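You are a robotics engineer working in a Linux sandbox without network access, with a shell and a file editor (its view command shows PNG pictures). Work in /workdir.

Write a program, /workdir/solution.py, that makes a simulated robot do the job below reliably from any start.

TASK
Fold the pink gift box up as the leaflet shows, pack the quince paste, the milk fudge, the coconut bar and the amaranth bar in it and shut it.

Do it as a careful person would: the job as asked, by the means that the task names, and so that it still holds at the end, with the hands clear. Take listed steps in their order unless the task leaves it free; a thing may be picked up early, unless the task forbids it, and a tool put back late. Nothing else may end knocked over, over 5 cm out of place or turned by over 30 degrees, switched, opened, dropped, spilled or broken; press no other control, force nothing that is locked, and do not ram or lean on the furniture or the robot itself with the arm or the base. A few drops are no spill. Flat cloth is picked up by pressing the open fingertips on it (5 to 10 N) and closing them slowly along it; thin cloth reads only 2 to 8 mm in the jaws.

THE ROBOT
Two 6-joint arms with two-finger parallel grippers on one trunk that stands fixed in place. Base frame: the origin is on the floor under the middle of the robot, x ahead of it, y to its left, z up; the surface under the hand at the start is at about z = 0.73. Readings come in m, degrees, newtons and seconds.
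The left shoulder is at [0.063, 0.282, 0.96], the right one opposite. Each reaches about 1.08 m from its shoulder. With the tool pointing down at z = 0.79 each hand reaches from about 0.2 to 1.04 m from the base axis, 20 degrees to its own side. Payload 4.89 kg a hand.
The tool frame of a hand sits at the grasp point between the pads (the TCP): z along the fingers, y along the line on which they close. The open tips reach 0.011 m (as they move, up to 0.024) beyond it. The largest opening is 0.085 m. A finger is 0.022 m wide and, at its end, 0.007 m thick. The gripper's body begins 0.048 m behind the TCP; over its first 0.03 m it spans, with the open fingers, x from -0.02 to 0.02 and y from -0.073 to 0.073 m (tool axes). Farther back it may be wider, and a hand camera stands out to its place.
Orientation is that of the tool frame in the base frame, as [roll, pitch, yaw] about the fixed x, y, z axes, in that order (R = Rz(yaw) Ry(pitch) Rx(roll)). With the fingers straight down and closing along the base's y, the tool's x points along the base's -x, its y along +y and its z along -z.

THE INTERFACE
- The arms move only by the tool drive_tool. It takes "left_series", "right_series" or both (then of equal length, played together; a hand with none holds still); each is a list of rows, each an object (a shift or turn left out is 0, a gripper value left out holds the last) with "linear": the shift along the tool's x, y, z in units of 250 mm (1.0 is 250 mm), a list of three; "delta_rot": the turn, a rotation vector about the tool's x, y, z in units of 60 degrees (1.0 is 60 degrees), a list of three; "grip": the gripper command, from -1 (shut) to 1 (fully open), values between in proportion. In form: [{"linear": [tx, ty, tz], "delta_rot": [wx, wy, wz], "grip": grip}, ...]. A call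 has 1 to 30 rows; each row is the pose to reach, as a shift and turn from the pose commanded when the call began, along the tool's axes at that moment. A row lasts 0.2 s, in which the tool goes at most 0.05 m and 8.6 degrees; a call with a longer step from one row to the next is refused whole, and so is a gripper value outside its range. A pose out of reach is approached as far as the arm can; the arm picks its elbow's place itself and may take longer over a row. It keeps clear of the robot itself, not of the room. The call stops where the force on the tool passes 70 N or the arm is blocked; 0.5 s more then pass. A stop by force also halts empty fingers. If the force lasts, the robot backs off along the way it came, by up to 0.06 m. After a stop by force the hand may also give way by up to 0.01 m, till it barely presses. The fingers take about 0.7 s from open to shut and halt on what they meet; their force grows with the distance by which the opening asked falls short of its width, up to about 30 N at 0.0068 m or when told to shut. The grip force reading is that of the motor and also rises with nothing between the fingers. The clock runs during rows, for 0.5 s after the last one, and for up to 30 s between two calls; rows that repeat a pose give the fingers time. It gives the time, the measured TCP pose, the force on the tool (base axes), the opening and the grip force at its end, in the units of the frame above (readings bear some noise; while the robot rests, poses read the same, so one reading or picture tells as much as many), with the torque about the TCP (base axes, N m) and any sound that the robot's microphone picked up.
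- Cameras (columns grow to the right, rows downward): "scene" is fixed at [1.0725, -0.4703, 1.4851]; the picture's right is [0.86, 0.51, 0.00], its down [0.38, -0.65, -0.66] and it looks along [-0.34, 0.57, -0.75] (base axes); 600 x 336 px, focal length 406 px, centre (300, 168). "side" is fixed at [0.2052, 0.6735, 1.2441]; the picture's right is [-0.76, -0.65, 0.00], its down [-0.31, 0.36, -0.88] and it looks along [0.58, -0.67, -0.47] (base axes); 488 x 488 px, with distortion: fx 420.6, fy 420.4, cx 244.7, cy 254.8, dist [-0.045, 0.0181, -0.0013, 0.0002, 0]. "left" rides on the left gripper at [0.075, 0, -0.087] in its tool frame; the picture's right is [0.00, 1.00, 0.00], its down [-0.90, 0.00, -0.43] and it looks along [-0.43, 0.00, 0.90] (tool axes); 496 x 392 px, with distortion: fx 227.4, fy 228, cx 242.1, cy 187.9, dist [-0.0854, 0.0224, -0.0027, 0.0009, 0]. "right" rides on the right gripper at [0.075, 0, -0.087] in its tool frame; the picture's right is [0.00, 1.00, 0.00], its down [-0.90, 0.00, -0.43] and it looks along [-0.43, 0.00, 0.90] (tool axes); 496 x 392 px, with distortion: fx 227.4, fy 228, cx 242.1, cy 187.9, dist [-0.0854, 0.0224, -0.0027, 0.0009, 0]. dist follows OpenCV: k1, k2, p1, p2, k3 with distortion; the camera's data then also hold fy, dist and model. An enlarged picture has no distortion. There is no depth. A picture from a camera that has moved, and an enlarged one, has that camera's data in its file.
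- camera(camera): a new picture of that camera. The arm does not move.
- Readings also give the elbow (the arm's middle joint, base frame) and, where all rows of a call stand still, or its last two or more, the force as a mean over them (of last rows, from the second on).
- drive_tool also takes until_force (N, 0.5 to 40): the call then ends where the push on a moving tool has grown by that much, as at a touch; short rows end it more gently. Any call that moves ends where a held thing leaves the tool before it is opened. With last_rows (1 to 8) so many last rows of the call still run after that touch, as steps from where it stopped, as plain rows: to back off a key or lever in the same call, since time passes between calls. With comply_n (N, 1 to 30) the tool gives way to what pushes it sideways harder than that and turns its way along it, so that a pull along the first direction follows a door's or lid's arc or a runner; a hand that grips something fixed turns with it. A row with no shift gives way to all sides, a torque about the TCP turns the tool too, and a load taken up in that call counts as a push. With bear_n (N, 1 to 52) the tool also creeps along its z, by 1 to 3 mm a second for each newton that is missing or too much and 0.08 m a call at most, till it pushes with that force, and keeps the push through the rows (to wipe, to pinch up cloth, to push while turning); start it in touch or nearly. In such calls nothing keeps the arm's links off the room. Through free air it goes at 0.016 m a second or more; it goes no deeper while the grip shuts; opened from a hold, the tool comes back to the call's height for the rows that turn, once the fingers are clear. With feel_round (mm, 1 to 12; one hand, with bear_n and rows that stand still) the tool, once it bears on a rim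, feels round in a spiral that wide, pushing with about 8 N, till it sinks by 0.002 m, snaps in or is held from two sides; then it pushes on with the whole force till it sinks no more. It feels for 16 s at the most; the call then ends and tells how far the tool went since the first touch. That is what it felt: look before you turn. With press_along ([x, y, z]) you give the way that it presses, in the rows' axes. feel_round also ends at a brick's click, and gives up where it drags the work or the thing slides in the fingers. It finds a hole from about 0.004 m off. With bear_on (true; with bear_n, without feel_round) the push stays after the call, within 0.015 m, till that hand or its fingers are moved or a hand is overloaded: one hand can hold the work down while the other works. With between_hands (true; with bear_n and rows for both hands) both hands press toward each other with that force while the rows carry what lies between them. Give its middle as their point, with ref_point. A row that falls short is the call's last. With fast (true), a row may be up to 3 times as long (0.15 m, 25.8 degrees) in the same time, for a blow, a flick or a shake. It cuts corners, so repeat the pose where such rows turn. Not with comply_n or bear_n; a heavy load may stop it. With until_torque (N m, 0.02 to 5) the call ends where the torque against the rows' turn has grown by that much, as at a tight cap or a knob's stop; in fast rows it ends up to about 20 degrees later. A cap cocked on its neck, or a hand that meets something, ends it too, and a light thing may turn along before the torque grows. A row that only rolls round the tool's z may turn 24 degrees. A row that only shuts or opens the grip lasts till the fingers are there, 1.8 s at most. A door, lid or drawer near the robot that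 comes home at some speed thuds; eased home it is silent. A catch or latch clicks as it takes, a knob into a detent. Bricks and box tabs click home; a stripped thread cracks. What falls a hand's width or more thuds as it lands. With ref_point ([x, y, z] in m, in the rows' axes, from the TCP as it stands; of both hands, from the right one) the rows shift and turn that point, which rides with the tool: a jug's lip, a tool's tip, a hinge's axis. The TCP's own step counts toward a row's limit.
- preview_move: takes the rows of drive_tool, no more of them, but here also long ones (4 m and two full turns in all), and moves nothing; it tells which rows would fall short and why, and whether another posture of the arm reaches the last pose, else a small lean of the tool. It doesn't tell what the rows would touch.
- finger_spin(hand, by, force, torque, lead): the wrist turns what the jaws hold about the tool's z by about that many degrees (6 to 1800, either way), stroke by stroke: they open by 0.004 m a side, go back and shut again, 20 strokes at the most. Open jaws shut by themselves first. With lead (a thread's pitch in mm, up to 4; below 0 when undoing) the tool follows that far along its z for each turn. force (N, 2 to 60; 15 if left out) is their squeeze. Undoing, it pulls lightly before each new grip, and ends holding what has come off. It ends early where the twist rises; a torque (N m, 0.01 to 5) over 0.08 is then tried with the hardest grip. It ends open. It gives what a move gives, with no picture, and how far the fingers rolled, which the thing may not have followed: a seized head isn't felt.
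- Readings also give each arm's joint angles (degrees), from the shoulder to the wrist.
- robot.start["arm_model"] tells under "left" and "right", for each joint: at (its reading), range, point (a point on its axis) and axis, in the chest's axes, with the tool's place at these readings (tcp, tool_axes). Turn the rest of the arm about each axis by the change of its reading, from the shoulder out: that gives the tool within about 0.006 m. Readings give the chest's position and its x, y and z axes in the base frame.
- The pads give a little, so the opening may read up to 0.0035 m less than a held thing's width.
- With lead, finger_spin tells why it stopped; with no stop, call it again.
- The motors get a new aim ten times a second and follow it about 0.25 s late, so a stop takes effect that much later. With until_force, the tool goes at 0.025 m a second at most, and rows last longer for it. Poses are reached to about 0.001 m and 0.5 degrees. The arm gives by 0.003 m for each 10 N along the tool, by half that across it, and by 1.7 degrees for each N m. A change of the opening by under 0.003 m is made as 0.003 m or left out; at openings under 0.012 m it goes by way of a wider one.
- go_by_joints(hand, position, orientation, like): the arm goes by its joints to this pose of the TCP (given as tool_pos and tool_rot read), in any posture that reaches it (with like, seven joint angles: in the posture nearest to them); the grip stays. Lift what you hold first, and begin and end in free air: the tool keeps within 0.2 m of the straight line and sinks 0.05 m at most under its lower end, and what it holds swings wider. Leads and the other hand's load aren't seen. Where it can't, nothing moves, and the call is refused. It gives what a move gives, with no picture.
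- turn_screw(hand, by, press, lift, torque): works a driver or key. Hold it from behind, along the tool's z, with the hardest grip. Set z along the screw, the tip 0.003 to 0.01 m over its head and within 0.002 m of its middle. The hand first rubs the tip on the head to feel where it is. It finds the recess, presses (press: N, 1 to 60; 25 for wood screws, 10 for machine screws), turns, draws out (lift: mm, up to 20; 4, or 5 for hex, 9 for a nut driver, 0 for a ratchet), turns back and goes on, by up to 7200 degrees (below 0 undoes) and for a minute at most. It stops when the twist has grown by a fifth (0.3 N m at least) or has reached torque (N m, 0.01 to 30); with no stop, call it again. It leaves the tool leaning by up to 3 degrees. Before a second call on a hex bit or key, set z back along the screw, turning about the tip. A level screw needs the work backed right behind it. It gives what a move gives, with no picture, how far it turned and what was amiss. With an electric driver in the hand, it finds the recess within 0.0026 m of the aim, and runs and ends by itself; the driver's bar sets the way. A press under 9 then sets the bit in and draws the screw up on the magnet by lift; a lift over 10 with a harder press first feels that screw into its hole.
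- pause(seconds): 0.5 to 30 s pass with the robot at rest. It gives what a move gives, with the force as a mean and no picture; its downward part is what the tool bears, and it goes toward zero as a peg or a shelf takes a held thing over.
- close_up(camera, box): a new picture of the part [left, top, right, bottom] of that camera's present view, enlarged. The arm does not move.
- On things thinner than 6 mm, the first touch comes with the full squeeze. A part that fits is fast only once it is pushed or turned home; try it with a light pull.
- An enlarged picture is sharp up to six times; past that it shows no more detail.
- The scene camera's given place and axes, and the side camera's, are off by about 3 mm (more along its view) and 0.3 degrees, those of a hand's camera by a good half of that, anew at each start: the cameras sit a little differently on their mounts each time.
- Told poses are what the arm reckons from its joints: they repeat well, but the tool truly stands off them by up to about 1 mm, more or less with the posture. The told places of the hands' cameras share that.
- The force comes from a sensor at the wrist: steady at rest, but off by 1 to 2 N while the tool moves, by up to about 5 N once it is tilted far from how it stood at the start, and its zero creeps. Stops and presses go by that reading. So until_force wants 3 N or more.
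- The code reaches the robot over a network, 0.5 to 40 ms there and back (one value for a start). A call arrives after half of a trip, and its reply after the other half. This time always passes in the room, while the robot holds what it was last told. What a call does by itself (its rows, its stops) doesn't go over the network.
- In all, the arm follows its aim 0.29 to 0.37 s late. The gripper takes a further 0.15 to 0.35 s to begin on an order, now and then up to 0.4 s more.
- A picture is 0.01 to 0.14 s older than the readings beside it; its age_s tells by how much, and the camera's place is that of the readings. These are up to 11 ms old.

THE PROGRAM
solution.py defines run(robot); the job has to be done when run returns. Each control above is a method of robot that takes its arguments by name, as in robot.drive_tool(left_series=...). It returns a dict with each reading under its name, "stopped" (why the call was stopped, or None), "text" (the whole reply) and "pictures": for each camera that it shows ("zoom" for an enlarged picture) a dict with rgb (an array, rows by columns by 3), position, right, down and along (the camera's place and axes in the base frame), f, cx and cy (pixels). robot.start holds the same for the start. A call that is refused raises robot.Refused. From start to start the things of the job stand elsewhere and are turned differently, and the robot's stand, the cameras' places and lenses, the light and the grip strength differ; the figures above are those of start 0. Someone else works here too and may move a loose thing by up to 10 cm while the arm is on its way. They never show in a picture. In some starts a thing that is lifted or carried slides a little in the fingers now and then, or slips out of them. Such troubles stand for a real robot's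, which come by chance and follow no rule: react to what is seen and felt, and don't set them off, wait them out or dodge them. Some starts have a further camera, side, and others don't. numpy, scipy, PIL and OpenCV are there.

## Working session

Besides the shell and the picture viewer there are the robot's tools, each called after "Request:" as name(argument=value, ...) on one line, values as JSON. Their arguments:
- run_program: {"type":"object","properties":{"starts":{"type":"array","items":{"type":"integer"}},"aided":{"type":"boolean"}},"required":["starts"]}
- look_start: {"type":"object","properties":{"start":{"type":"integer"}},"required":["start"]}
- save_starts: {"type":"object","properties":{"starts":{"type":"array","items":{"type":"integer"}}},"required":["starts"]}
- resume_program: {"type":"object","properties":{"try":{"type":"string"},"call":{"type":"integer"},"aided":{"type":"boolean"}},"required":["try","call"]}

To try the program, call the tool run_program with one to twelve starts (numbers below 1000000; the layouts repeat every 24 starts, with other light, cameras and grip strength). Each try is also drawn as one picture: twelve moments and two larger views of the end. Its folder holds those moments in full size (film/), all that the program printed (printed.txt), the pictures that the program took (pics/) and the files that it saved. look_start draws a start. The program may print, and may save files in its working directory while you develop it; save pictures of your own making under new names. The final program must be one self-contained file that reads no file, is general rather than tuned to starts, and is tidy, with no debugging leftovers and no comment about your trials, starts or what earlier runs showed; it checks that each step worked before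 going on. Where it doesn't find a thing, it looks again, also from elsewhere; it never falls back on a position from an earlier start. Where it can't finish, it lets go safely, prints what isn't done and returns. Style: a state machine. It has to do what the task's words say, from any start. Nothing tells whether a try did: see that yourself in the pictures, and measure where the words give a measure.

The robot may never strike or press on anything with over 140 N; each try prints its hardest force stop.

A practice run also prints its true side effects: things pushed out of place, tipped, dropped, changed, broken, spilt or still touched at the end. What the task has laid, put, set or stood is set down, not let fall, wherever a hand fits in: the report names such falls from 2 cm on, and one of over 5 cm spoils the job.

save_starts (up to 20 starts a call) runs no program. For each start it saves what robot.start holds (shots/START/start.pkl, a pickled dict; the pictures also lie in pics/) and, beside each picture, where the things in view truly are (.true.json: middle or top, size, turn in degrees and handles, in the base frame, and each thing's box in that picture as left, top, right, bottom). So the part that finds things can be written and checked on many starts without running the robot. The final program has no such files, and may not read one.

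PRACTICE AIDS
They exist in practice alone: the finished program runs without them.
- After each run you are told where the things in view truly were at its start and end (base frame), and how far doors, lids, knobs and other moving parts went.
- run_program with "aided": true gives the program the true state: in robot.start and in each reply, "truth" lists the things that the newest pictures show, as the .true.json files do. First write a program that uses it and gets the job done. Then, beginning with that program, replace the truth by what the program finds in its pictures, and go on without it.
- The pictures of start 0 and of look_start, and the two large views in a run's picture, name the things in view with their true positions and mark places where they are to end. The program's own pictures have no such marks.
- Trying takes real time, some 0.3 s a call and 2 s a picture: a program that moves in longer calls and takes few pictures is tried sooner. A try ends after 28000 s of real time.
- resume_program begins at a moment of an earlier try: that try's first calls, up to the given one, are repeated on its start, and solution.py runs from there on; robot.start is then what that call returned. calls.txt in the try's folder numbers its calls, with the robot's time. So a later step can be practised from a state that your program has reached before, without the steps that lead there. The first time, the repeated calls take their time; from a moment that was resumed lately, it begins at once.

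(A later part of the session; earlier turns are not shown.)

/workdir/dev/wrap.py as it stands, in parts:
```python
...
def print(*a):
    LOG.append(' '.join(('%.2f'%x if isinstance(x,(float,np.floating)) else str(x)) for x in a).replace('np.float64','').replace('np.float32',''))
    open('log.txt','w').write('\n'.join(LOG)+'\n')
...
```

```bash
cd /workdir && md5sum solution.py final_v1.py && ls runs | tail -15 && ls runs/100_start200 runs/100_start200/film && cat dev/mont.py
```

```text
3e6a021e774d4a0dd43cd8d3e14c0e04  solution.py
3e6a021e774d4a0dd43cd8d3e14c0e04  final_v1.py
097_start107
098_start107
099_start84
100_start200
100_start201
100_start202
100_start203
100_start204
100_start205
100_start206
100_start207
100_start208
100_start209
100_start210
100_start211
runs/100_start200:
calls.txt
film
film.png
pics
printed.txt
solution.py

runs/100_start200/film:
00_0s.png
01_29s.png
02_61s.png
03_90s.png
04_123s.png
05_166s.png
06_223s.png
07_277s.png
08_349s.png
09_433s.png
10_535s.png
11_655s.png
import sys,glob
from PIL import Image, ImageDraw
def mont(files,out,cols=3,scale=1.0):
    ims=[Image.open(f).convert('RGB') for f in files]
    w=max(i.width for i in ims); h=max(i.height for i in ims)
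    rows=(len(ims)+cols-1)//cols
    W=Image.new('RGB',(w*cols,h*rows))
    for k,(im,f) in enumerate(zip(ims,files)):
        ImageDraw.Draw(im).text((3,3),f.split('/')[-1],fill=(255,255,0))
        W.paste(im,((k%cols)*w,(k//cols)*h))
    if scale!=1: W=W.resize((int(W.width*scale),int(W.height*scale)),Image.LANCZOS)
    W.save(out)
if __name__=='__main__':
    mont(sys.argv[3:],'/workdir/tmp/a.png',int(sys.argv[1]),float(sys.argv[2]))
```

View /workdir/runs/100_start201/film.png

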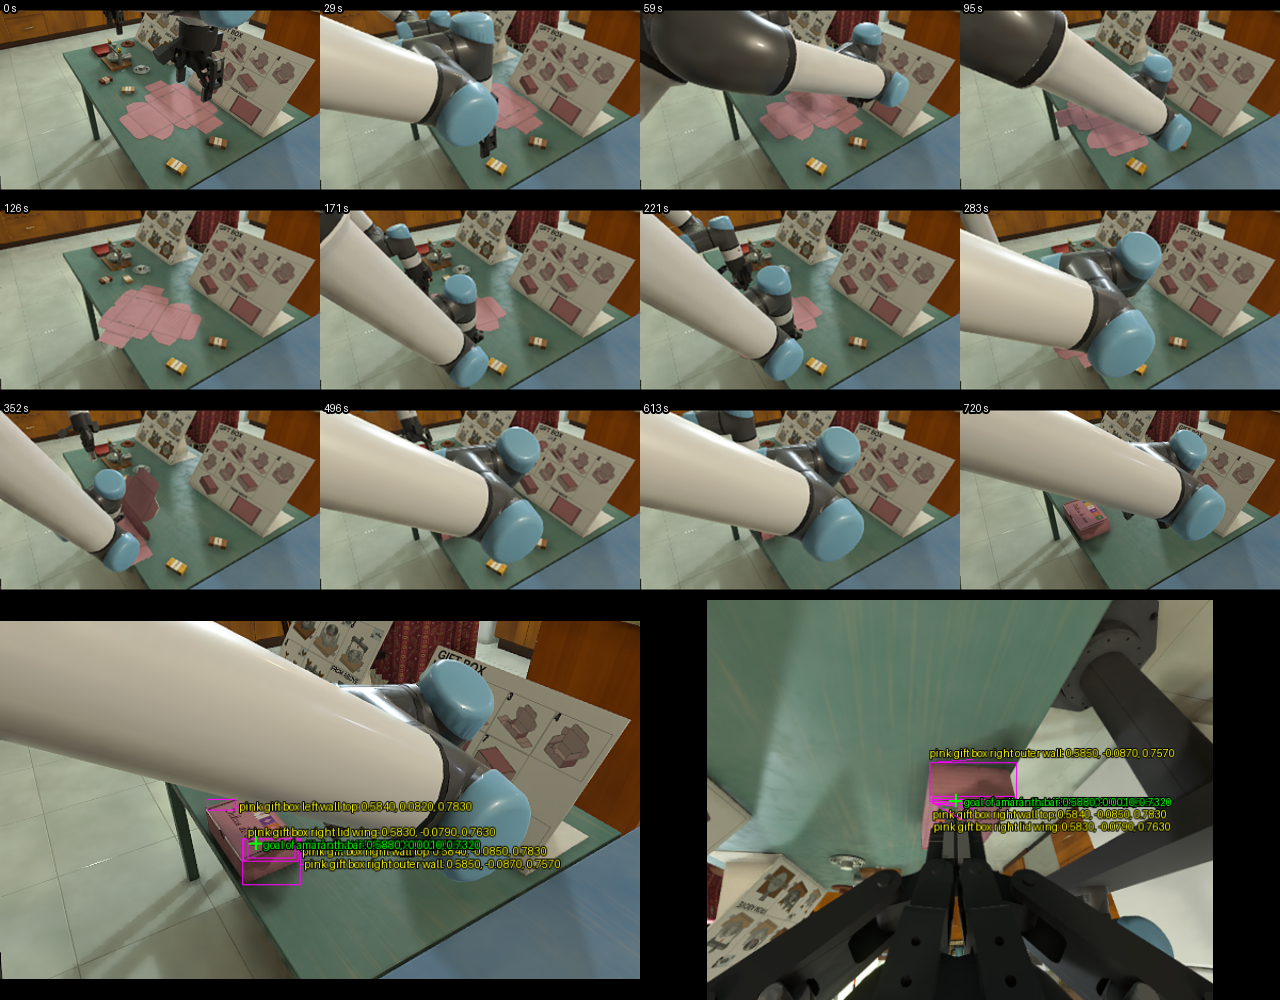

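```bash
cd /workdir && for s in 200 201 202 203 204 205 206 207 208 209 210 211; do echo "== $s"; cat runs/100_start$s/printed.txt | head -8; ls runs/100_start$s/pics | tail -4 | tr '\n' ' '; echo; done; python3 -c "
from PIL import Image
print(Image.open('runs/100_start201/film.png').size, Image.open('runs/100_start201/film/11_'+__import__('os').listdir('runs/100_start201/film')[0][3:]).size if 0 else '')
import glob
print([Image.open(f).size for f in sorted(glob.glob('runs/100_start201/film/*'))][-1])"
```

```text
== 200
404_zoom.json 404_zoom.png 415_zoom.json 415_zoom.png 
== 201
448_zoom.json 448_zoom.png 459_zoom.json 459_zoom.png 
== 202
PACK: the coconut bar is not where it was
431_zoom.json 431_zoom.png 442_zoom.json 442_zoom.png 
== 203
359_zoom.json 359_zoom.png 370_zoom.json 370_zoom.png 
== 204
404_zoom.json 404_zoom.png 415_zoom.json 415_zoom.png 
== 205
381_zoom.json 381_zoom.png 392_zoom.json 392_zoom.png 
== 206
PARK: the amaranth bar is not where it was
403_zoom.json 403_zoom.png 414_zoom.json 414_zoom.png 
== 207
431_zoom.json 431_zoom.png 442_zoom.json 442_zoom.png 
== 208
PACK: the sweet has slipped out of the fingers
411_zoom.json 411_zoom.png 422_zoom.json 422_zoom.png 
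== 209
406_zoom.json 406_zoom.png 417_zoom.json 417_zoom.png 
== 210
409_zoom.json 409_zoom.png 420_zoom.json 420_zoom.png 
== 211
430_zoom.json 430_zoom.png 441_zoom.json 441_zoom.png 
(1280, 1000) 
(640, 400)
```

```bash
cd /workdir && f=""; for s in 200 201 202 203 204 205 206 207 208 209 210 211; do p=$(ls runs/100_start$s/pics/*.png | tail -1); cp $p tmp/e$s.png; f="$f tmp/e$s.png"; done; python3 -c "
from PIL import Image; print(Image.open('tmp/e200.png').size)"; python3 dev/mont.py 4 0.5 $f; python3 -c "
from PIL import Image; print(Image.open('tmp/a.png').size)"
```

```text
(496, 388)
(992, 582)
```

View /workdir/tmp/a.png

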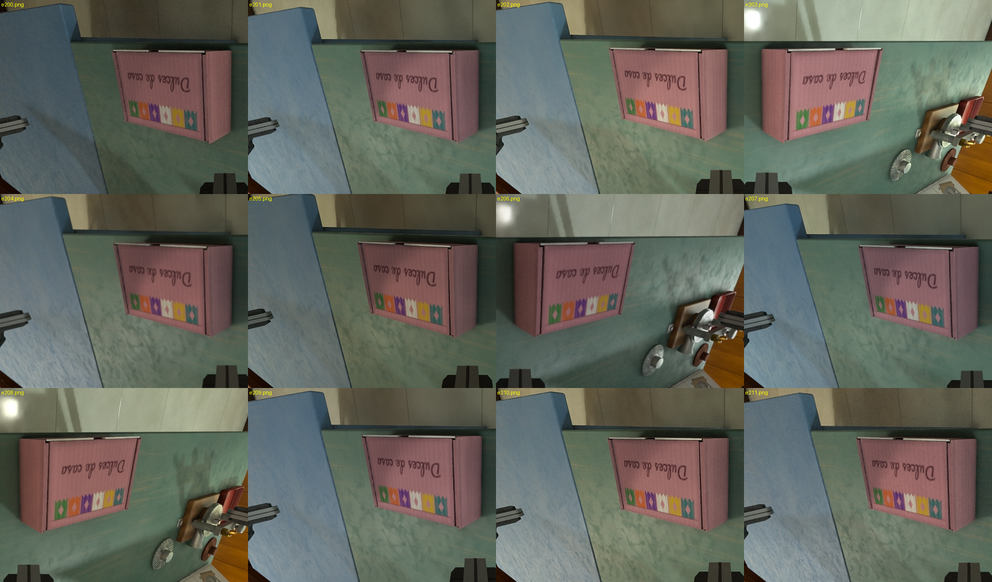

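Request:
run_program(starts=[212,213,214,215,216,217,218,219,220,221,222,223], aided=false)

```text
start 212: the program ran to its end; ended at 736 s after 426 calls; force stops 0; side effects: none; picture: runs/101_start212/film.png
truly, at the start (base frame, m): pink gift box middle [0.687, -0.026, 0.731], turned -67.0 degrees; quince paste middle [0.69, 0.252, 0.739], turned -162.0 degrees; pink gift box inside top [0.691, -0.024, 0.732], turned -67.0 degrees; milk fudge middle [0.715, -0.289, 0.739], turned 136.0 degrees; coconut bar middle [0.803, -0.253, 0.739], turned 172.0 degrees; amaranth bar middle [0.84, 0.209, 0.739], turned -30.0 degrees; pink gift box right front ear middle [0.657, -0.155, 0.731], turned to -0.0 degrees (shut 90.0, open 0.0); pink gift box right inner wall middle [0.753, -0.181, 0.731], turned to 0.0 degrees (shut 90.0, open 0.0); pink gift box right wall top middle [0.742, -0.155, 0.731], turned to 0.0 degrees (shut 90.0, open 0.0); pink gift box right outer wall middle [0.731, -0.129, 0.731], turned to -0.0 degrees (shut 90.0, open 0.0); pink gift box left inner wall middle [0.621, 0.129, 0.731], turned to 0.0 degrees (shut 90.0, open 0.0); pink gift box left wall top middle [0.632, 0.103, 0.731], turned to 0.0 degrees (shut 90.0, open 0.0); brass wing nut middle [0.79, 0.397, 0.83], turned -90.0 degrees; pink gift box left back ear middle [0.717, 0.103, 0.731], turned to 0.0 degrees (shut 90.0, open 0.0); pink gift box left outer wall middle [0.643, 0.077, 0.731], turned to -0.0 degrees (shut 90.0, open 0.0); pink gift box front wall middle [0.615, -0.057, 0.731], turned to 0.0 degrees (shut 90.0, open 0.0)
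truly, at the end (base frame, m): pink gift box middle [0.638, -0.021, 0.731], turned -90.0 degrees; quince paste middle [0.663, 0.019, 0.741], turned -90.0 degrees; pink gift box inside top [0.642, -0.021, 0.732], turned -90.0 degrees; milk fudge middle [0.662, -0.057, 0.741], turned 90.0 degrees; coconut bar middle [0.621, -0.063, 0.741], turned 90.0 degrees; amaranth bar middle [0.62, 0.014, 0.741], turned -90.0 degrees; pink gift box right wall top middle [0.638, -0.105, 0.783], turned to 89.9 degrees (shut 90.0, open 0.0); pink gift box left wall top middle [0.638, 0.063, 0.783], turned to 90.2 degrees (shut 90.0, open 0.0); pink gift box right back ear middle [0.668, -0.105, 0.755], turned to 89.5 degrees (shut 90.0, open 0.0); pink gift box right outer wall middle [0.638, -0.107, 0.757], turned to 89.5 degrees (shut 90.0, open 0.0); pink gift box right lid wing middle [0.637, -0.099, 0.762], turned to 87.9 degrees (shut 90.0, open 0.0); pink gift box right inner wall middle [0.638, -0.102, 0.758], turned to 90.1 degrees (shut 90.0, open 0.0); pink gift box left outer wall middle [0.638, 0.065, 0.757], turned to 89.5 degrees (shut 90.0, open 0.0); pink gift box left lid wing middle [0.637, 0.057, 0.762], turned to 87.7 degrees (shut 90.0, open 0.0); pink gift box right front ear middle [0.607, -0.105, 0.756], turned to 89.5 degrees (shut 90.0, open 0.0); pink gift box left inner wall middle [0.638, 0.06, 0.757], turned to 90.0 degrees (shut 90.0, open 0.0)
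truly, parts that move: pink gift box right front ear turns from 90 (shut) to 0 (open) degrees: -0 at the start, -27.7 to 156.4 on the way, 89.5 at the end; pink gift box right inner wall turns from 90 (shut) to 0 (open) degrees: 0 at the start, 0 to 102.4 on the way, 90.1 at the end; pink gift box right wall top turns from 90 (shut) to 0 (open) degrees: 0 at the start, -0.1 to 98.2 on the way, 89.9 at the end; pink gift box right outer wall turns from 90 (shut) to 0 (open) degrees: -0 at the start, -0 to 90.5 on the way, 89.5 at the end; pink gift box left inner wall turns from 90 (shut) to 0 (open) degrees: 0 at the start, 0 to 108.1 on the way, 90 at the end; pink gift box left wall top turns from 90 (shut) to 0 (open) degrees: 0 at the start, -0.1 to 102.6 on the way, 90.2 at the end; pink gift box left back ear turns from 90 (shut) to 0 (open) degrees: 0 at the start, -27.7 to 150.1 on the way, 89.5 at the end; pink gift box left outer wall turns from 90 (shut) to 0 (open) degrees: -0 at the start, -0 to 90.5 on the way, 89.5 at the end
PACK: the amaranth bar is not where it was

start 213: the program ran to its end; ended at 731 s after 408 calls; force stops 0; side effects: none; picture: runs/101_start213/film.png
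truly, at the start (base frame, m): pink gift box middle [0.851, -0.148, 0.731], turned 77.0 degrees; quince paste middle [0.708, 0.133, 0.739], turned 76.0 degrees; pink gift box inside top [0.847, -0.147, 0.732], turned 77.0 degrees; milk fudge middle [0.67, -0.357, 0.739], turned -44.0 degrees; coconut bar middle [0.903, -0.346, 0.739], turned -6.0 degrees; amaranth bar middle [0.659, 0.273, 0.739], turned -148.0 degrees; brass wing nut middle [0.79, 0.347, 0.83], turned -90.0 degrees; mill bridge middle [0.79, 0.411, 0.819], turned -90.0 degrees; brass wing nut middle [0.79, 0.475, 0.83], turned -90.0 degrees; pink gift box right lid wing middle [0.717, -0.018, 0.731], turned to 0.0 degrees (shut 90.0, open 0.0); new grinding disc middle [0.87, 0.271, 0.742], turned -90.0 degrees; pink gift box left lid wing middle [0.674, -0.207, 0.731], turned to 0.0 degrees (shut 90.0, open 0.0); pink gift box tuck flap middle [0.624, -0.096, 0.731], turned to -0.0 degrees (shut 90.0, open 0.0); pink gift box right back ear middle [0.799, -0.027, 0.731], turned to 0.0 degrees (shut 90.0, open 0.0); pink gift box left back ear middle [0.751, -0.235, 0.731], turned to 0.0 degrees (shut 90.0, open 0.0); pink gift box left inner wall middle [0.813, -0.312, 0.731], turned to 0.0 degrees (shut 90.0, open 0.0)
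truly, at the end (base frame, m): pink gift box middle [0.636, -0.055, 0.731], turned -90.0 degrees; quince paste middle [0.659, -0.014, 0.741], turned 90.0 degrees; pink gift box inside top [0.64, -0.055, 0.732], turned -90.0 degrees; milk fudge middle [0.66, -0.09, 0.741], turned -89.0 degrees; coconut bar middle [0.618, -0.095, 0.741], turned -90.0 degrees; amaranth bar middle [0.619, -0.019, 0.741], turned -90.0 degrees; pink gift box right wall top middle [0.637, -0.139, 0.783], turned to 92.7 degrees (shut 90.0, open 0.0); pink gift box left wall top middle [0.636, 0.029, 0.783], turned to 91.7 degrees (shut 90.0, open 0.0); pink gift box right back ear middle [0.667, -0.139, 0.755], turned to 89.5 degrees (shut 90.0, open 0.0); pink gift box right outer wall middle [0.637, -0.141, 0.757], turned to 89.5 degrees (shut 90.0, open 0.0); pink gift box right lid wing middle [0.635, -0.133, 0.764], turned to 87.9 degrees (shut 90.0, open 0.0); pink gift box right inner wall middle [0.637, -0.136, 0.757], turned to 87.3 degrees (shut 90.0, open 0.0); pink gift box left lid wing middle [0.634, 0.023, 0.764], turned to 87.7 degrees (shut 90.0, open 0.0); pink gift box left outer wall middle [0.636, 0.031, 0.757], turned to 89.5 degrees (shut 90.0, open 0.0); pink gift box right front ear middle [0.606, -0.139, 0.756], turned to 89.5 degrees (shut 90.0, open 0.0); pink gift box left inner wall middle [0.636, 0.026, 0.757], turned to 88.6 degrees (shut 90.0, open 0.0)
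truly, parts that move: pink gift box right lid wing turns from 90 (shut) to 0 (open) degrees: 0 at the start, 0 to 143.2 on the way, 87.9 at the end; pink gift box left lid wing turns from 90 (shut) to 0 (open) degrees: 0 at the start, 0 to 144 on the way, 87.7 at the end; pink gift box tuck flap turns from 90 (shut) to 0 (open) degrees: -0 at the start, -0 to 106.4 on the way, 90.8 at the end; pink gift box right back ear turns from 90 (shut) to 0 (open) degrees: 0 at the start, -27.7 to 149.6 on the way, 89.5 at the end; pink gift box left back ear turns from 90 (shut) to 0 (open) degrees: 0 at the start, -27.7 to 150.3 on the way, 89.5 at the end; pink gift box left inner wall turns from 90 (shut) to 0 (open) degrees: 0 at the start, 0 to 107.8 on the way, 88.6 at the end; pink gift box left outer wall turns from 90 (shut) to 0 (open) degrees: -0 at the start, -0 to 90.5 on the way, 89.5 at the end; pink gift box left wall top turns from 90 (shut) to 0 (open) degrees: 0 at the start, -0.1 to 98 on the way, 91.7 at the end

start 214: the program ran to its end; ended at 653 s after 371 calls; force stops 0; side effects: none; picture: runs/101_start214/film.png
truly, at the start (base frame, m): pink gift box middle [0.771, -0.097, 0.731], turned -99.0 degrees; quince paste middle [0.939, 0.091, 0.739], turned -11.0 degrees; pink gift box inside top [0.775, -0.098, 0.732], turned -99.0 degrees; milk fudge middle [0.936, -0.335, 0.739], turned -94.0 degrees; coconut bar middle [0.845, -0.317, 0.739], turned -23.0 degrees; amaranth bar middle [0.752, 0.155, 0.739], turned -65.0 degrees; pink gift box right front ear middle [0.677, -0.19, 0.731], turned to -0.0 degrees (shut 90.0, open 0.0); pink gift box right inner wall middle [0.745, -0.263, 0.731], turned to 0.0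 degrees (shut 90.0, open 0.0); pink gift box right wall top middle [0.749, -0.236, 0.731], turned to 0.0 degrees (shut 90.0, open 0.0); pink gift box right outer wall middle [0.753, -0.208, 0.731], turned to -0.0 degrees (shut 90.0, open 0.0); pink gift box left front ear middle [0.71, 0.02, 0.731], turned to -0.0 degrees (shut 90.0, open 0.0); pink gift box front wall middle [0.693, -0.085, 0.731], turned to 0.0 degrees (shut 90.0, open 0.0); pink gift box left inner wall middle [0.797, 0.069, 0.731], turned to 0.0 degrees (shut 90.0, open 0.0); pink gift box left wall top middle [0.793, 0.042, 0.731], turned to 0.0 degrees (shut 90.0, open 0.0); pink gift box right back ear middle [0.831, -0.215, 0.731], turned to 0.0 degrees (shut 90.0, open 0.0); brass wing nut middle [0.84, 0.347, 0.83], turned -90.0 degrees
truly, at the end (base frame, m): pink gift box middle [0.685, -0.002, 0.731], turned -89.0 degrees; quince paste middle [0.706, 0.04, 0.741], turned 91.0 degrees; pink gift box inside top [0.689, -0.002, 0.732], turned -89.0 degrees; milk fudge middle [0.708, -0.036, 0.741], turned -88.0 degrees; coconut bar middle [0.667, -0.043, 0.741], turned -90.0 degrees; amaranth bar middle [0.668, 0.035, 0.741], turned -89.0 degrees; pink gift box right wall top middle [0.686, -0.086, 0.783], turned to 91.6 degrees (shut 90.0, open 0.0); pink gift box left wall top middle [0.684, 0.081, 0.783], turned to 90.6 degrees (shut 90.0, open 0.0); pink gift box right back ear middle [0.716, -0.086, 0.755], turned to 89.5 degrees (shut 90.0, open 0.0); pink gift box right outer wall middle [0.686, -0.088, 0.757], turned to 89.5 degrees (shut 90.0, open 0.0); pink gift box right lid wing middle [0.684, -0.081, 0.763], turned to 87.9 degrees (shut 90.0, open 0.0); pink gift box right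 inner wall middle [0.686, -0.084, 0.757], turned to 88.5 degrees (shut 90.0, open 0.0); pink gift box right front ear middle [0.655, -0.086, 0.756], turned to 89.5 degrees (shut 90.0, open 0.0); pink gift box left outer wall middle [0.684, 0.084, 0.757], turned to 89.5 degrees (shut 90.0, open 0.0); pink gift box left lid wing middle [0.683, 0.076, 0.763], turned to 87.8 degrees (shut 90.0, open 0.0); pink gift box left inner wall middle [0.684, 0.079, 0.757], turned to 89.6 degrees (shut 90.0, open 0.0)
truly, parts that move: pink gift box right front ear turns from 90 (shut) to 0 (open) degrees: -0 at the start, -27.7 to 158 on the way, 89.5 at the end; pink gift box right inner wall turns from 90 (shut) to 0 (open) degrees: 0 at the start, 0 to 105.8 on the way, 88.5 at the end; pink gift box right wall top turns from 90 (shut) to 0 (open) degrees: 0 at the start, 0 to 101.2 on the way, 91.6 at the end; pink gift box right outer wall turns from 90 (shut) to 0 (open) degrees: -0 at the start, -0 to 90.5 on the way, 89.5 at the end; pink gift box left front ear turns from 90 (shut) to 0 (open) degrees: -0 at the start, -27.7 to 158.3 on the way, 89.5 at the end; pink gift box front wall turns from 90 (shut) to 0 (open) degrees: 0 at the start, 0 to 149.8 on the way, 89.2 at the end; pink gift box left inner wall turns from 90 (shut) to 0 (open) degrees: 0 at the start, 0 to 103.1 on the way, 89.6 at the end; pink gift box left wall top turns from 90 (shut) to 0 (open) degrees: 0 at the start, -0.1 to 103 on the way, 90.6 at the end

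start 215: the program ran to its end; ended at 677 s after 394 calls; force stops 0; side effects: none; picture: runs/101_start215/film.png
truly, at the start (base frame, m): pink gift box middle [0.79, -0.079, 0.731], turned -50.0 degrees; quince paste middle [0.711, 0.154, 0.739], turned 104.0 degrees; pink gift box inside top [0.793, -0.076, 0.732], turned -50.0 degrees; milk fudge middle [0.933, -0.307, 0.739], turned 137.0 degrees; coconut bar middle [0.852, -0.345, 0.739], turned -117.0 degrees; amaranth bar middle [0.91, 0.106, 0.741], turned 7.0 degrees; brass wing nut middle [0.79, 0.297, 0.83], turned -90.0 degrees; mill bridge middle [0.79, 0.361, 0.819], turned -90.0 degrees; brass wing nut middle [0.79, 0.425, 0.83], turned -90.0 degrees; new grinding disc middle [0.87, 0.221, 0.742], turned -90.0 degrees; pink gift box left inner wall middle [0.683, 0.051, 0.731], turned to 0.0 degrees (shut 90.0, open 0.0); pink gift box left back ear middle [0.782, 0.053, 0.731], turned to 0.0 degrees (shut 90.0, open 0.0); pink gift box left wall top middle [0.7, 0.029, 0.731], turned to 0.0 degrees (shut 90.0, open 0.0); pink gift box left lid wing middle [0.851, 0.097, 0.731], turned to 0.0 degrees (shut 90.0, open 0.0); pink gift box left outer wall middle [0.718, 0.008, 0.731], turned to 0.0 degrees (shut 90.0, open 0.0); pink gift box right front ear middle [0.797, -0.211, 0.731], turned to -0.0 degrees (shut 90.0, open 0.0)
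truly, at the end (base frame, m): pink gift box middle [0.634, -0.101, 0.731], turned -90.0 degrees; quince paste middle [0.655, -0.06, 0.741], turned 89.0 degrees; pink gift box inside top [0.638, -0.101, 0.732], turned -90.0 degrees; milk fudge middle [0.655, -0.136, 0.741], turned 90.0 degrees; coconut bar middle [0.613, -0.142, 0.741], turned -91.0 degrees; amaranth bar middle [0.614, -0.064, 0.741], turned -90.0 degrees; pink gift box right wall top middle [0.634, -0.185, 0.783], turned to 91.2 degrees (shut 90.0, open 0.0); pink gift box left wall top middle [0.634, -0.017, 0.783], turned to 91.4 degrees (shut 90.0, open 0.0); pink gift box right back ear middle [0.664, -0.184, 0.755], turned to 89.5 degrees (shut 90.0, open 0.0); pink gift box right outer wall middle [0.634, -0.187, 0.757], turned to 89.5 degrees (shut 90.0, open 0.0); pink gift box right lid wing middle [0.632, -0.179, 0.763], turned to 87.9 degrees (shut 90.0, open 0.0); pink gift box right inner wall middle [0.634, -0.182, 0.757], turned to 88.9 degrees (shut 90.0, open 0.0); pink gift box left lid wing middle [0.633, -0.023, 0.763], turned to 87.7 degrees (shut 90.0, open 0.0); pink gift box right front ear middle [0.604, -0.184, 0.756], turned to 89.5 degrees (shut 90.0, open 0.0); pink gift box left outer wall middle [0.634, -0.015, 0.757], turned to 89.5 degrees (shut 90.0, open 0.0); pink gift box left inner wall middle [0.634, -0.02, 0.757], turned to 88.9 degrees (shut 90.0, open 0.0)
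truly, parts that move: pink gift box left inner wall turns from 90 (shut) to 0 (open) degrees: 0 at the start, 0 to 107.8 on the way, 88.9 at the end; pink gift box left back ear turns from 90 (shut) to 0 (open) degrees: 0 at the start, -27.7 to 150.6 on the way, 89.5 at the end; pink gift box left wall top turns from 90 (shut) to 0 (open) degrees: 0 at the start, -0.1 to 101.3 on the way, 91.4 at the end; pink gift box left lid wing turns from 90 (shut) to 0 (open) degrees: 0 at the start, 0 to 144 on the way, 87.7 at the end; pink gift box left outer wall turns from 90 (shut) to 0 (open) degrees: 0 at the start, 0 to 90.4 on the way, 89.5 at the end; pink gift box right front ear turns from 90 (shut) to 0 (open) degrees: -0 at the start, -26.9 to 158.5 on the way, 89.5 at the end; pink gift box front wall turns from 90 (shut) to 0 (open) degrees: -0 at the start, -0 to 148.7 on the way, 89.2 at the end; pink gift box right outer wall turns from 90 (shut) to 0 (open) degrees: -0 at the start, -0 to 90.5 on the way, 89.5 at the end

start 216: the program ran to its end; ended at 674 s after 393 calls; force stops 0; side effects: none; picture: runs/101_start216/film.png
truly, at the start (base frame, m): pink gift box middle [0.776, 0.06, 0.731], turned -116.0 degrees; quince paste middle [0.706, 0.416, 0.739], turned 152.0 degrees; pink gift box inside top [0.78, 0.058, 0.732], turned -116.0 degrees; milk fudge middle [0.698, -0.152, 0.739], turned 58.0 degrees; coconut bar middle [0.772, -0.17, 0.739], turned -116.0 degrees; amaranth bar middle [0.952, 0.301, 0.739], turned -13.0 degrees; pink gift box left front ear middle [0.752, 0.19, 0.731], turned to -0.0 degrees (shut 90.0, open 0.0); brass wing nut middle [0.84, 0.497, 0.83], turned -90.0 degrees; pink gift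 box right inner wall middle [0.703, -0.091, 0.731], turned to -0.0 degrees (shut 90.0, open 0.0); pink gift box right front ear middle [0.659, -0.002, 0.731], turned to -0.0 degrees (shut 90.0, open 0.0); pink gift box right wall top middle [0.715, -0.066, 0.731], turned to -0.0 degrees (shut 90.0, open 0.0); pink gift box left inner wall middle [0.849, 0.212, 0.731], turned to 0.0 degrees (shut 90.0, open 0.0); pink gift box left wall top middle [0.837, 0.187, 0.731], turned to 0.0 degrees (shut 90.0, open 0.0); pink gift box left outer wall middle [0.825, 0.161, 0.731], turned to 0.0 degrees (shut 90.0, open 0.0); pink gift box front wall middle [0.705, 0.095, 0.731], turned to 0.0 degrees (shut 90.0, open 0.0); pink gift box right outer wall middle [0.727, -0.041, 0.731], turned to 0.0 degrees (shut 90.0, open 0.0)
truly, at the end (base frame, m): pink gift box middle [0.681, 0.063, 0.731], turned -90.0 degrees; quince paste middle [0.703, 0.103, 0.741], turned 90.0 degrees; pink gift box inside top [0.685, 0.063, 0.732], turned -90.0 degrees; milk fudge middle [0.705, 0.026, 0.741], turned -89.0 degrees; coconut bar middle [0.663, 0.021, 0.741], turned -91.0 degrees; amaranth bar middle [0.663, 0.098, 0.741], turned -90.0 degrees; pink gift box left wall top middle [0.682, 0.147, 0.783], turned to 90.4 degrees (shut 90.0, open 0.0); pink gift box right wall top middle [0.681, -0.021, 0.783], turned to 90.4 degrees (shut 90.0, open 0.0); pink gift box left back ear middle [0.711, 0.146, 0.755], turned to 89.5 degrees (shut 90.0, open 0.0); pink gift box left outer wall middle [0.682, 0.149, 0.757], turned to 89.5 degrees (shut 90.0, open 0.0); pink gift box left lid wing middle [0.68, 0.141, 0.764], turned to 87.8 degrees (shut 90.0, open 0.0); pink gift box left inner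 wall middle [0.682, 0.144, 0.757], turned to 89.7 degrees (shut 90.0, open 0.0); pink gift box left front ear middle [0.651, 0.147, 0.756], turned to 89.5 degrees (shut 90.0, open 0.0); pink gift box right lid wing middle [0.679, -0.015, 0.764], turned to 88.0 degrees (shut 90.0, open 0.0); pink gift box right outer wall middle [0.681, -0.023, 0.757], turned to 89.5 degrees (shut 90.0, open 0.0); pink gift box right inner wall middle [0.681, -0.018, 0.757], turned to 89.6 degrees (shut 90.0, open 0.0)
truly, parts that move: pink gift box left front ear turns from 90 (shut) to 0 (open) degrees: -0 at the start, -27.7 to 163.3 on the way, 89.5 at the end; pink gift box right inner wall turns from 90 (shut) to 0 (open) degrees: -0 at the start, -0 to 103.8 on the way, 89.6 at the end; pink gift box right front ear turns from 90 (shut) to 0 (open) degrees: -0 at the start, -27.7 to 156.2 on the way, 89.5 at the end; pink gift box right wall top turns from 90 (shut) to 0 (open) degrees: -0 at the start, -0.1 to 103.3 on the way, 90.4 at the end; pink gift box left inner wall turns from 90 (shut) to 0 (open) degrees: 0 at the start, 0 to 105.8 on the way, 89.7 at the end; pink gift box left wall top turns from 90 (shut) to 0 (open) degrees: 0 at the start, -0.1 to 102.8 on the way, 90.4 at the end; pink gift box left outer wall turns from 90 (shut) to 0 (open) degrees: 0 at the start, 0 to 90.5 on the way, 89.5 at the end; pink gift box front wall turns from 90 (shut) to 0 (open) degrees: 0 at the start, 0 to 149.5 on the way, 89.1 at the end

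start 217: the program ran to its end; ended at 549 s after 340 calls; force stops 0; side effects: none; picture: runs/101_start217/film.png
truly, at the start (base frame, m): pink gift box middle [0.737, 0.099, 0.731], turned -124.0 degrees; quince paste middle [0.712, 0.44, 0.739], turned 75.0 degrees; pink gift box inside top [0.74, 0.097, 0.732], turned -124.0 degrees; milk fudge middle [0.975, -0.126, 0.739], turned -92.0 degrees; coconut bar middle [0.758, -0.179, 0.739], turned -55.0 degrees; amaranth bar middle [0.991, 0.227, 0.739], turned 178.0 degrees; pink gift box right inner wall middle [0.642, -0.04, 0.731], turned to 0.0 degrees (shut 90.0, open 0.0); pink gift box right wall top middle [0.658, -0.017, 0.731], turned to 0.0 degrees (shut 90.0, open 0.0); pink gift box right outer wall middle [0.674, 0.006, 0.731], turned to -0.0 degrees (shut 90.0, open 0.0); pink gift box right front ear middle [0.612, 0.054, 0.731], turned to -0.0 degrees (shut 90.0, open 0.0); pink gift box right back ear middle [0.741, -0.033, 0.731], turned to 0.0 degrees (shut 90.0, open 0.0); pink gift box right lid wing middle [0.814, -0.071, 0.731], turned to 0.0 degrees (shut 90.0, open 0.0); pink gift box front wall middle [0.671, 0.143, 0.731], turned to 0.0 degrees (shut 90.0, open 0.0); pink gift box left front ear middle [0.732, 0.231, 0.731], turned to -0.0 degrees (shut 90.0, open 0.0); pink gift box back wall middle [0.803, 0.054, 0.731], turned to -0.0 degrees (shut 90.0, open 0.0); pink gift box lid middle [0.867, 0.01, 0.731], turned to -0.0 degrees (shut 90.0, open 0.0)
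truly, at the end (base frame, m): pink gift box middle [0.643, 0.068, 0.731], turned -91.0 degrees; quince paste middle [0.712, 0.44, 0.739], turned 75.0 degrees; pink gift box inside top [0.647, 0.068, 0.732], turned -91.0 degrees; milk fudge middle [0.918, -0.161, 0.739], turned -90.0 degrees; coconut bar middle [0.848, -0.16, 0.739], turned -86.0 degrees; amaranth bar middle [0.83, 0.333, 0.739], turned -95.0 degrees; pink gift box tuck flap middle [0.753, 0.066, 0.901], turned to 1.0 degrees (shut 90.0, open 0.0); pink gift box left lid wing middle [0.729, 0.164, 0.832], turned to 0.0 degrees (shut 90.0, open 0.0); pink gift box lid middle [0.727, 0.067, 0.831], turned to -6.4 degrees (shut 90.0, open 0.0); pink gift box right lid wing middle [0.726, -0.03, 0.832], turned to 0.0 degrees (shut 90.0, open 0.0); pink gift box left inner wall middle [0.645, 0.164, 0.787], turned to 72.7 degrees (shut 90.0, open 0.0); pink gift box left wall top middle [0.645, 0.187, 0.774], turned to 30.6 degrees (shut 90.0, open 0.0); pink gift box left back ear middle [0.681, 0.152, 0.76], turned to 88.3 degrees (shut 90.0, open 0.0); pink gift box back wall middle [0.703, 0.067, 0.756], turned to 76.1 degrees (shut 90.0, open 0.0); pink gift box left outer wall middle [0.645, 0.17, 0.752], turned to 51.7 degrees (shut 90.0, open 0.0); pink gift box left front ear middle [0.608, 0.152, 0.76], turned to 89.5 degrees (shut 90.0, open 0.0)
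truly, parts that move: pink gift box right inner wall turns from 90 (shut) to 0 (open) degrees: 0 at the start, 0 to 1 on the way, 1 at the end; pink gift box right wall top turns from 90 (shut) to 0 (open) degrees: 0 at the start, -0.1 to 0.9 on the way, 0.9 at the end; pink gift box right outer wall turns from 90 (shut) to 0 (open) degrees: -0 at the start, -0 to 4.5 on the way, 0.2 at the end; pink gift box right front ear turns from 90 (shut) to 0 (open) degrees: -0 at the start, -27.7 to 161.4 on the way, 76 at the end; pink gift box right back ear turns from 90 (shut) to 0 (open) degrees: 0 at the start, -26.5 to 147.5 on the way, 84.3 at the end; pink gift box right lid wing turns from 90 (shut) to 0 (open) degrees: 0 at the start, 0 to 0 on the way, 0 at the end; pink gift box front wall turns from 90 (shut) to 0 (open) degrees: 0 at the start, 0 to 149.3 on the way, 77.1 at the end; pink gift box left front ear turns from 90 (shut) to 0 (open) degrees: -0 at the start, -27.7 to 159.5 on the way, 89.5 at the end
SIDE_WALLS: the box has been moved
SURVEY: the box is not where it was
SURVEY: the box is not where it was
SURVEY: the box is not where it was
Not done: left inner wall, right inner wall, quince paste, milk fudge, coconut bar, amaranth bar, left wing, right wing, flap, lid

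start 218: the program ran to its end; ended at 642 s after 367 calls; force stops 0; side effects: none; picture: runs/101_start218/film.png
truly, at the start (base frame, m): pink gift box middle [0.726, 0.099, 0.731], turned -85.0 degrees; quince paste middle [0.64, 0.437, 0.739], turned -162.0 degrees; pink gift box inside top [0.73, 0.1, 0.732], turned -85.0 degrees; milk fudge middle [0.842, -0.101, 0.739], turned 135.0 degrees; coconut bar middle [0.682, -0.167, 0.739], turned -63.0 degrees; amaranth bar middle [0.825, 0.292, 0.739], turned -125.0 degrees; pink gift box right front ear middle [0.657, -0.013, 0.731], turned to -0.0 degrees (shut 90.0, open 0.0); pink gift box right inner wall middle [0.739, -0.068, 0.731], turned to 0.0 degrees (shut 90.0, open 0.0); pink gift box right wall top middle [0.737, -0.041, 0.731], turned to 0.0 degrees (shut 90.0, open 0.0); pink gift box right outer wall middle [0.735, -0.012, 0.731], turned to -0.0 degrees (shut 90.0, open 0.0); pink gift box front wall middle [0.647, 0.093, 0.731], turned to 0.0 degrees (shut 90.0, open 0.0); pink gift box left front ear middle [0.64, 0.199, 0.731], turned to -0.0 degrees (shut 90.0, open 0.0); brass wing nut middle [0.79, 0.497, 0.83], turned -90.0 degrees; pink gift box left inner wall middle [0.713, 0.267, 0.731], turned to 0.0 degrees (shut 90.0, open 0.0); pink gift box left wall top middle [0.715, 0.239, 0.731], turned to 0.0 degrees (shut 90.0, open 0.0); pink gift box left outer wall middle [0.717, 0.211, 0.731], turned to -0.0 degrees (shut 90.0, open 0.0)
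truly, at the end (base frame, m): pink gift box middle [0.634, 0.082, 0.731], turned -90.0 degrees; quince paste middle [0.656, 0.122, 0.741], turned -90.0 degrees; pink gift box inside top [0.638, 0.082, 0.732], turned -90.0 degrees; milk fudge middle [0.657, 0.046, 0.741], turned 91.0 degrees; coconut bar middle [0.617, 0.041, 0.741], turned -90.0 degrees; amaranth bar middle [0.614, 0.118, 0.741], turned -90.0 degrees; pink gift box left wall top middle [0.634, 0.166, 0.783], turned to 92.4 degrees (shut 90.0, open 0.0); pink gift box right wall top middle [0.635, -0.002, 0.783], turned to 88.8 degrees (shut 90.0, open 0.0); pink gift box left back ear middle [0.663, 0.166, 0.755], turned to 89.5 degrees (shut 90.0, open 0.0); pink gift box left outer wall middle [0.634, 0.168, 0.757], turned to 89.5 degrees (shut 90.0, open 0.0); pink gift box left lid wing middle [0.632, 0.16, 0.763], turned to 87.8 degrees (shut 90.0, open 0.0); pink gift box left inner wall middle [0.634, 0.163, 0.757], turned to 87.7 degrees (shut 90.0, open 0.0); pink gift box right lid wing middle [0.633, 0.004, 0.763], turned to 87.7 degrees (shut 90.0, open 0.0); pink gift box right outer wall middle [0.635, -0.004, 0.757], turned to 89.5 degrees (shut 90.0, open 0.0); pink gift box left front ear middle [0.603, 0.166, 0.756], turned to 89.5 degrees (shut 90.0, open 0.0); pink gift box right inner wall middle [0.635, 0.001, 0.758], turned to 91.5 degrees (shut 90.0, open 0.0)
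truly, parts that move: pink gift box right front ear turns from 90 (shut) to 0 (open) degrees: -0 at the start, -27.7 to 159.7 on the way, 89.5 at the end; pink gift box right inner wall turns from 90 (shut) to 0 (open) degrees: 0 at the start, 0 to 103.9 on the way, 91.5 at the end; pink gift box right wall top turns from 90 (shut) to 0 (open) degrees: 0 at the start, -0.1 to 102.9 on the way, 88.8 at the end; pink gift box right outer wall turns from 90 (shut) to 0 (open) degrees: -0 at the start, -0 to 90.5 on the way, 89.5 at the end; pink gift box front wall turns from 90 (shut) to 0 (open) degrees: 0 at the start, 0 to 149.5 on the way, 89.2 at the end; pink gift box left front ear turns from 90 (shut) to 0 (open) degrees: -0 at the start, -27.7 to 161 on the way, 89.5 at the end; pink gift box left inner wall turns from 90 (shut) to 0 (open) degrees: 0 at the start, 0 to 107.8 on the way, 87.7 at the end; pink gift box left wall top turns from 90 (shut) to 0 (open) degrees: 0 at the start, -0.1 to 101.2 on the way, 92.4 at the end

start 219: the program ran to its end; ended at 642 s after 373 calls; force stops 0; side effects: none; picture: runs/101_start219/film.png
truly, at the start (base frame, m): pink gift box middle [0.699, -0.019, 0.731], turned -123.0 degrees; quince paste middle [0.63, 0.257, 0.739], turned -114.0 degrees; pink gift box inside top [0.702, -0.021, 0.732], turned -123.0 degrees; milk fudge middle [0.847, -0.208, 0.741], turned 121.0 degrees; coconut bar middle [0.697, -0.297, 0.739], turned -145.0 degrees; amaranth bar middle [0.713, 0.277, 0.739], turned -76.0 degrees; pink gift box right back ear middle [0.706, -0.151, 0.731], turned to 0.0 degrees (shut 90.0, open 0.0); pink gift box right lid wing middle [0.78, -0.187, 0.731], turned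 to 0.0 degrees (shut 90.0, open 0.0); pink gift box right inner wall middle [0.607, -0.16, 0.731], turned to -0.0 degrees (shut 90.0, open 0.0); pink gift box right wall top middle [0.623, -0.137, 0.731], turned to -0.0 degrees (shut 90.0, open 0.0); pink gift box right outer wall middle [0.638, -0.113, 0.731], turned to 0.0 degrees (shut 90.0, open 0.0); brass wing nut middle [0.74, 0.397, 0.83], turned -90.0 degrees; pink gift box lid middle [0.831, -0.105, 0.731], turned to -0.0 degrees (shut 90.0, open 0.0); pink gift box back wall middle [0.766, -0.063, 0.731], turned to -0.0 degrees (shut 90.0, open 0.0); pink gift box right front ear middle [0.576, -0.066, 0.731], turned to 0.0 degrees (shut 90.0, open 0.0); pink gift box tuck flap middle [0.894, -0.146, 0.731], turned to -0.0 degrees (shut 90.0, open 0.0)
truly, at the end (base frame, m): pink gift box middle [0.587, -0.001, 0.731], turned -90.0 degrees; quince paste middle [0.612, 0.04, 0.741], turned -91.0 degrees; pink gift box inside top [0.591, -0.001, 0.732], turned -90.0 degrees; milk fudge middle [0.61, -0.036, 0.741], turned 91.0 degrees; coconut bar middle [0.57, -0.043, 0.741], turned -91.0 degrees; amaranth bar middle [0.57, 0.035, 0.741], turned -89.0 degrees; pink gift box right wall top middle [0.586, -0.085, 0.783], turned to 90.7 degrees (shut 90.0, open 0.0); pink gift box left wall top middle [0.587, 0.083, 0.783], turned to 90.7 degrees (shut 90.0, open 0.0); pink gift box right back ear middle [0.616, -0.085, 0.755], turned to 89.5 degrees (shut 90.0, open 0.0); pink gift box right outer wall middle [0.586, -0.087, 0.757], turned to 89.5 degrees (shut 90.0, open 0.0); pink gift box right lid wing middle [0.585, -0.079, 0.762], turned to 87.9 degrees (shut 90.0, open 0.0); pink gift box right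 inner wall middle [0.586, -0.082, 0.757], turned to 89.4 degrees (shut 90.0, open 0.0); pink gift box left outer wall middle [0.587, 0.085, 0.757], turned to 89.5 degrees (shut 90.0, open 0.0); pink gift box left lid wing middle [0.585, 0.077, 0.762], turned to 87.7 degrees (shut 90.0, open 0.0); pink gift box left inner wall middle [0.587, 0.08, 0.757], turned to 89.5 degrees (shut 90.0, open 0.0); pink gift box right front ear middle [0.556, -0.085, 0.756], turned to 89.5 degrees (shut 90.0, open 0.0)
truly, parts that move: pink gift box right back ear turns from 90 (shut) to 0 (open) degrees: 0 at the start, -27.7 to 150.6 on the way, 89.5 at the end; pink gift box right lid wing turns from 90 (shut) to 0 (open) degrees: 0 at the start, 0 to 142.9 on the way, 87.9 at the end; pink gift box right inner wall turns from 90 (shut) to 0 (open) degrees: -0 at the start, -0 to 106.9 on the way, 89.4 at the end; pink gift box right wall top turns from 90 (shut) to 0 (open) degrees: -0 at the start, -0.1 to 101.7 on the way, 90.7 at the end; pink gift box right outer wall turns from 90 (shut) to 0 (open) degrees: 0 at the start, 0 to 90.4 on the way, 89.5 at the end; pink gift box lid turns from 90 (shut) to 0 (open) degrees: -0 at the start, -35.6 to 90.4 on the way, 90.4 at the end; pink gift box back wall turns from 90 (shut) to 0 (open) degrees: -0 at the start, -0.5 to 149.5 on the way, 91.2 at the end; pink gift box right front ear turns from 90 (shut) to 0 (open) degrees: 0 at the start, -27.7 to 159.8 on the way, 89.5 at the end

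start 220: the program ran to its end; ended at 681 s after 397 calls; force stops 0; side effects: none; picture: runs/101_start220/film.png
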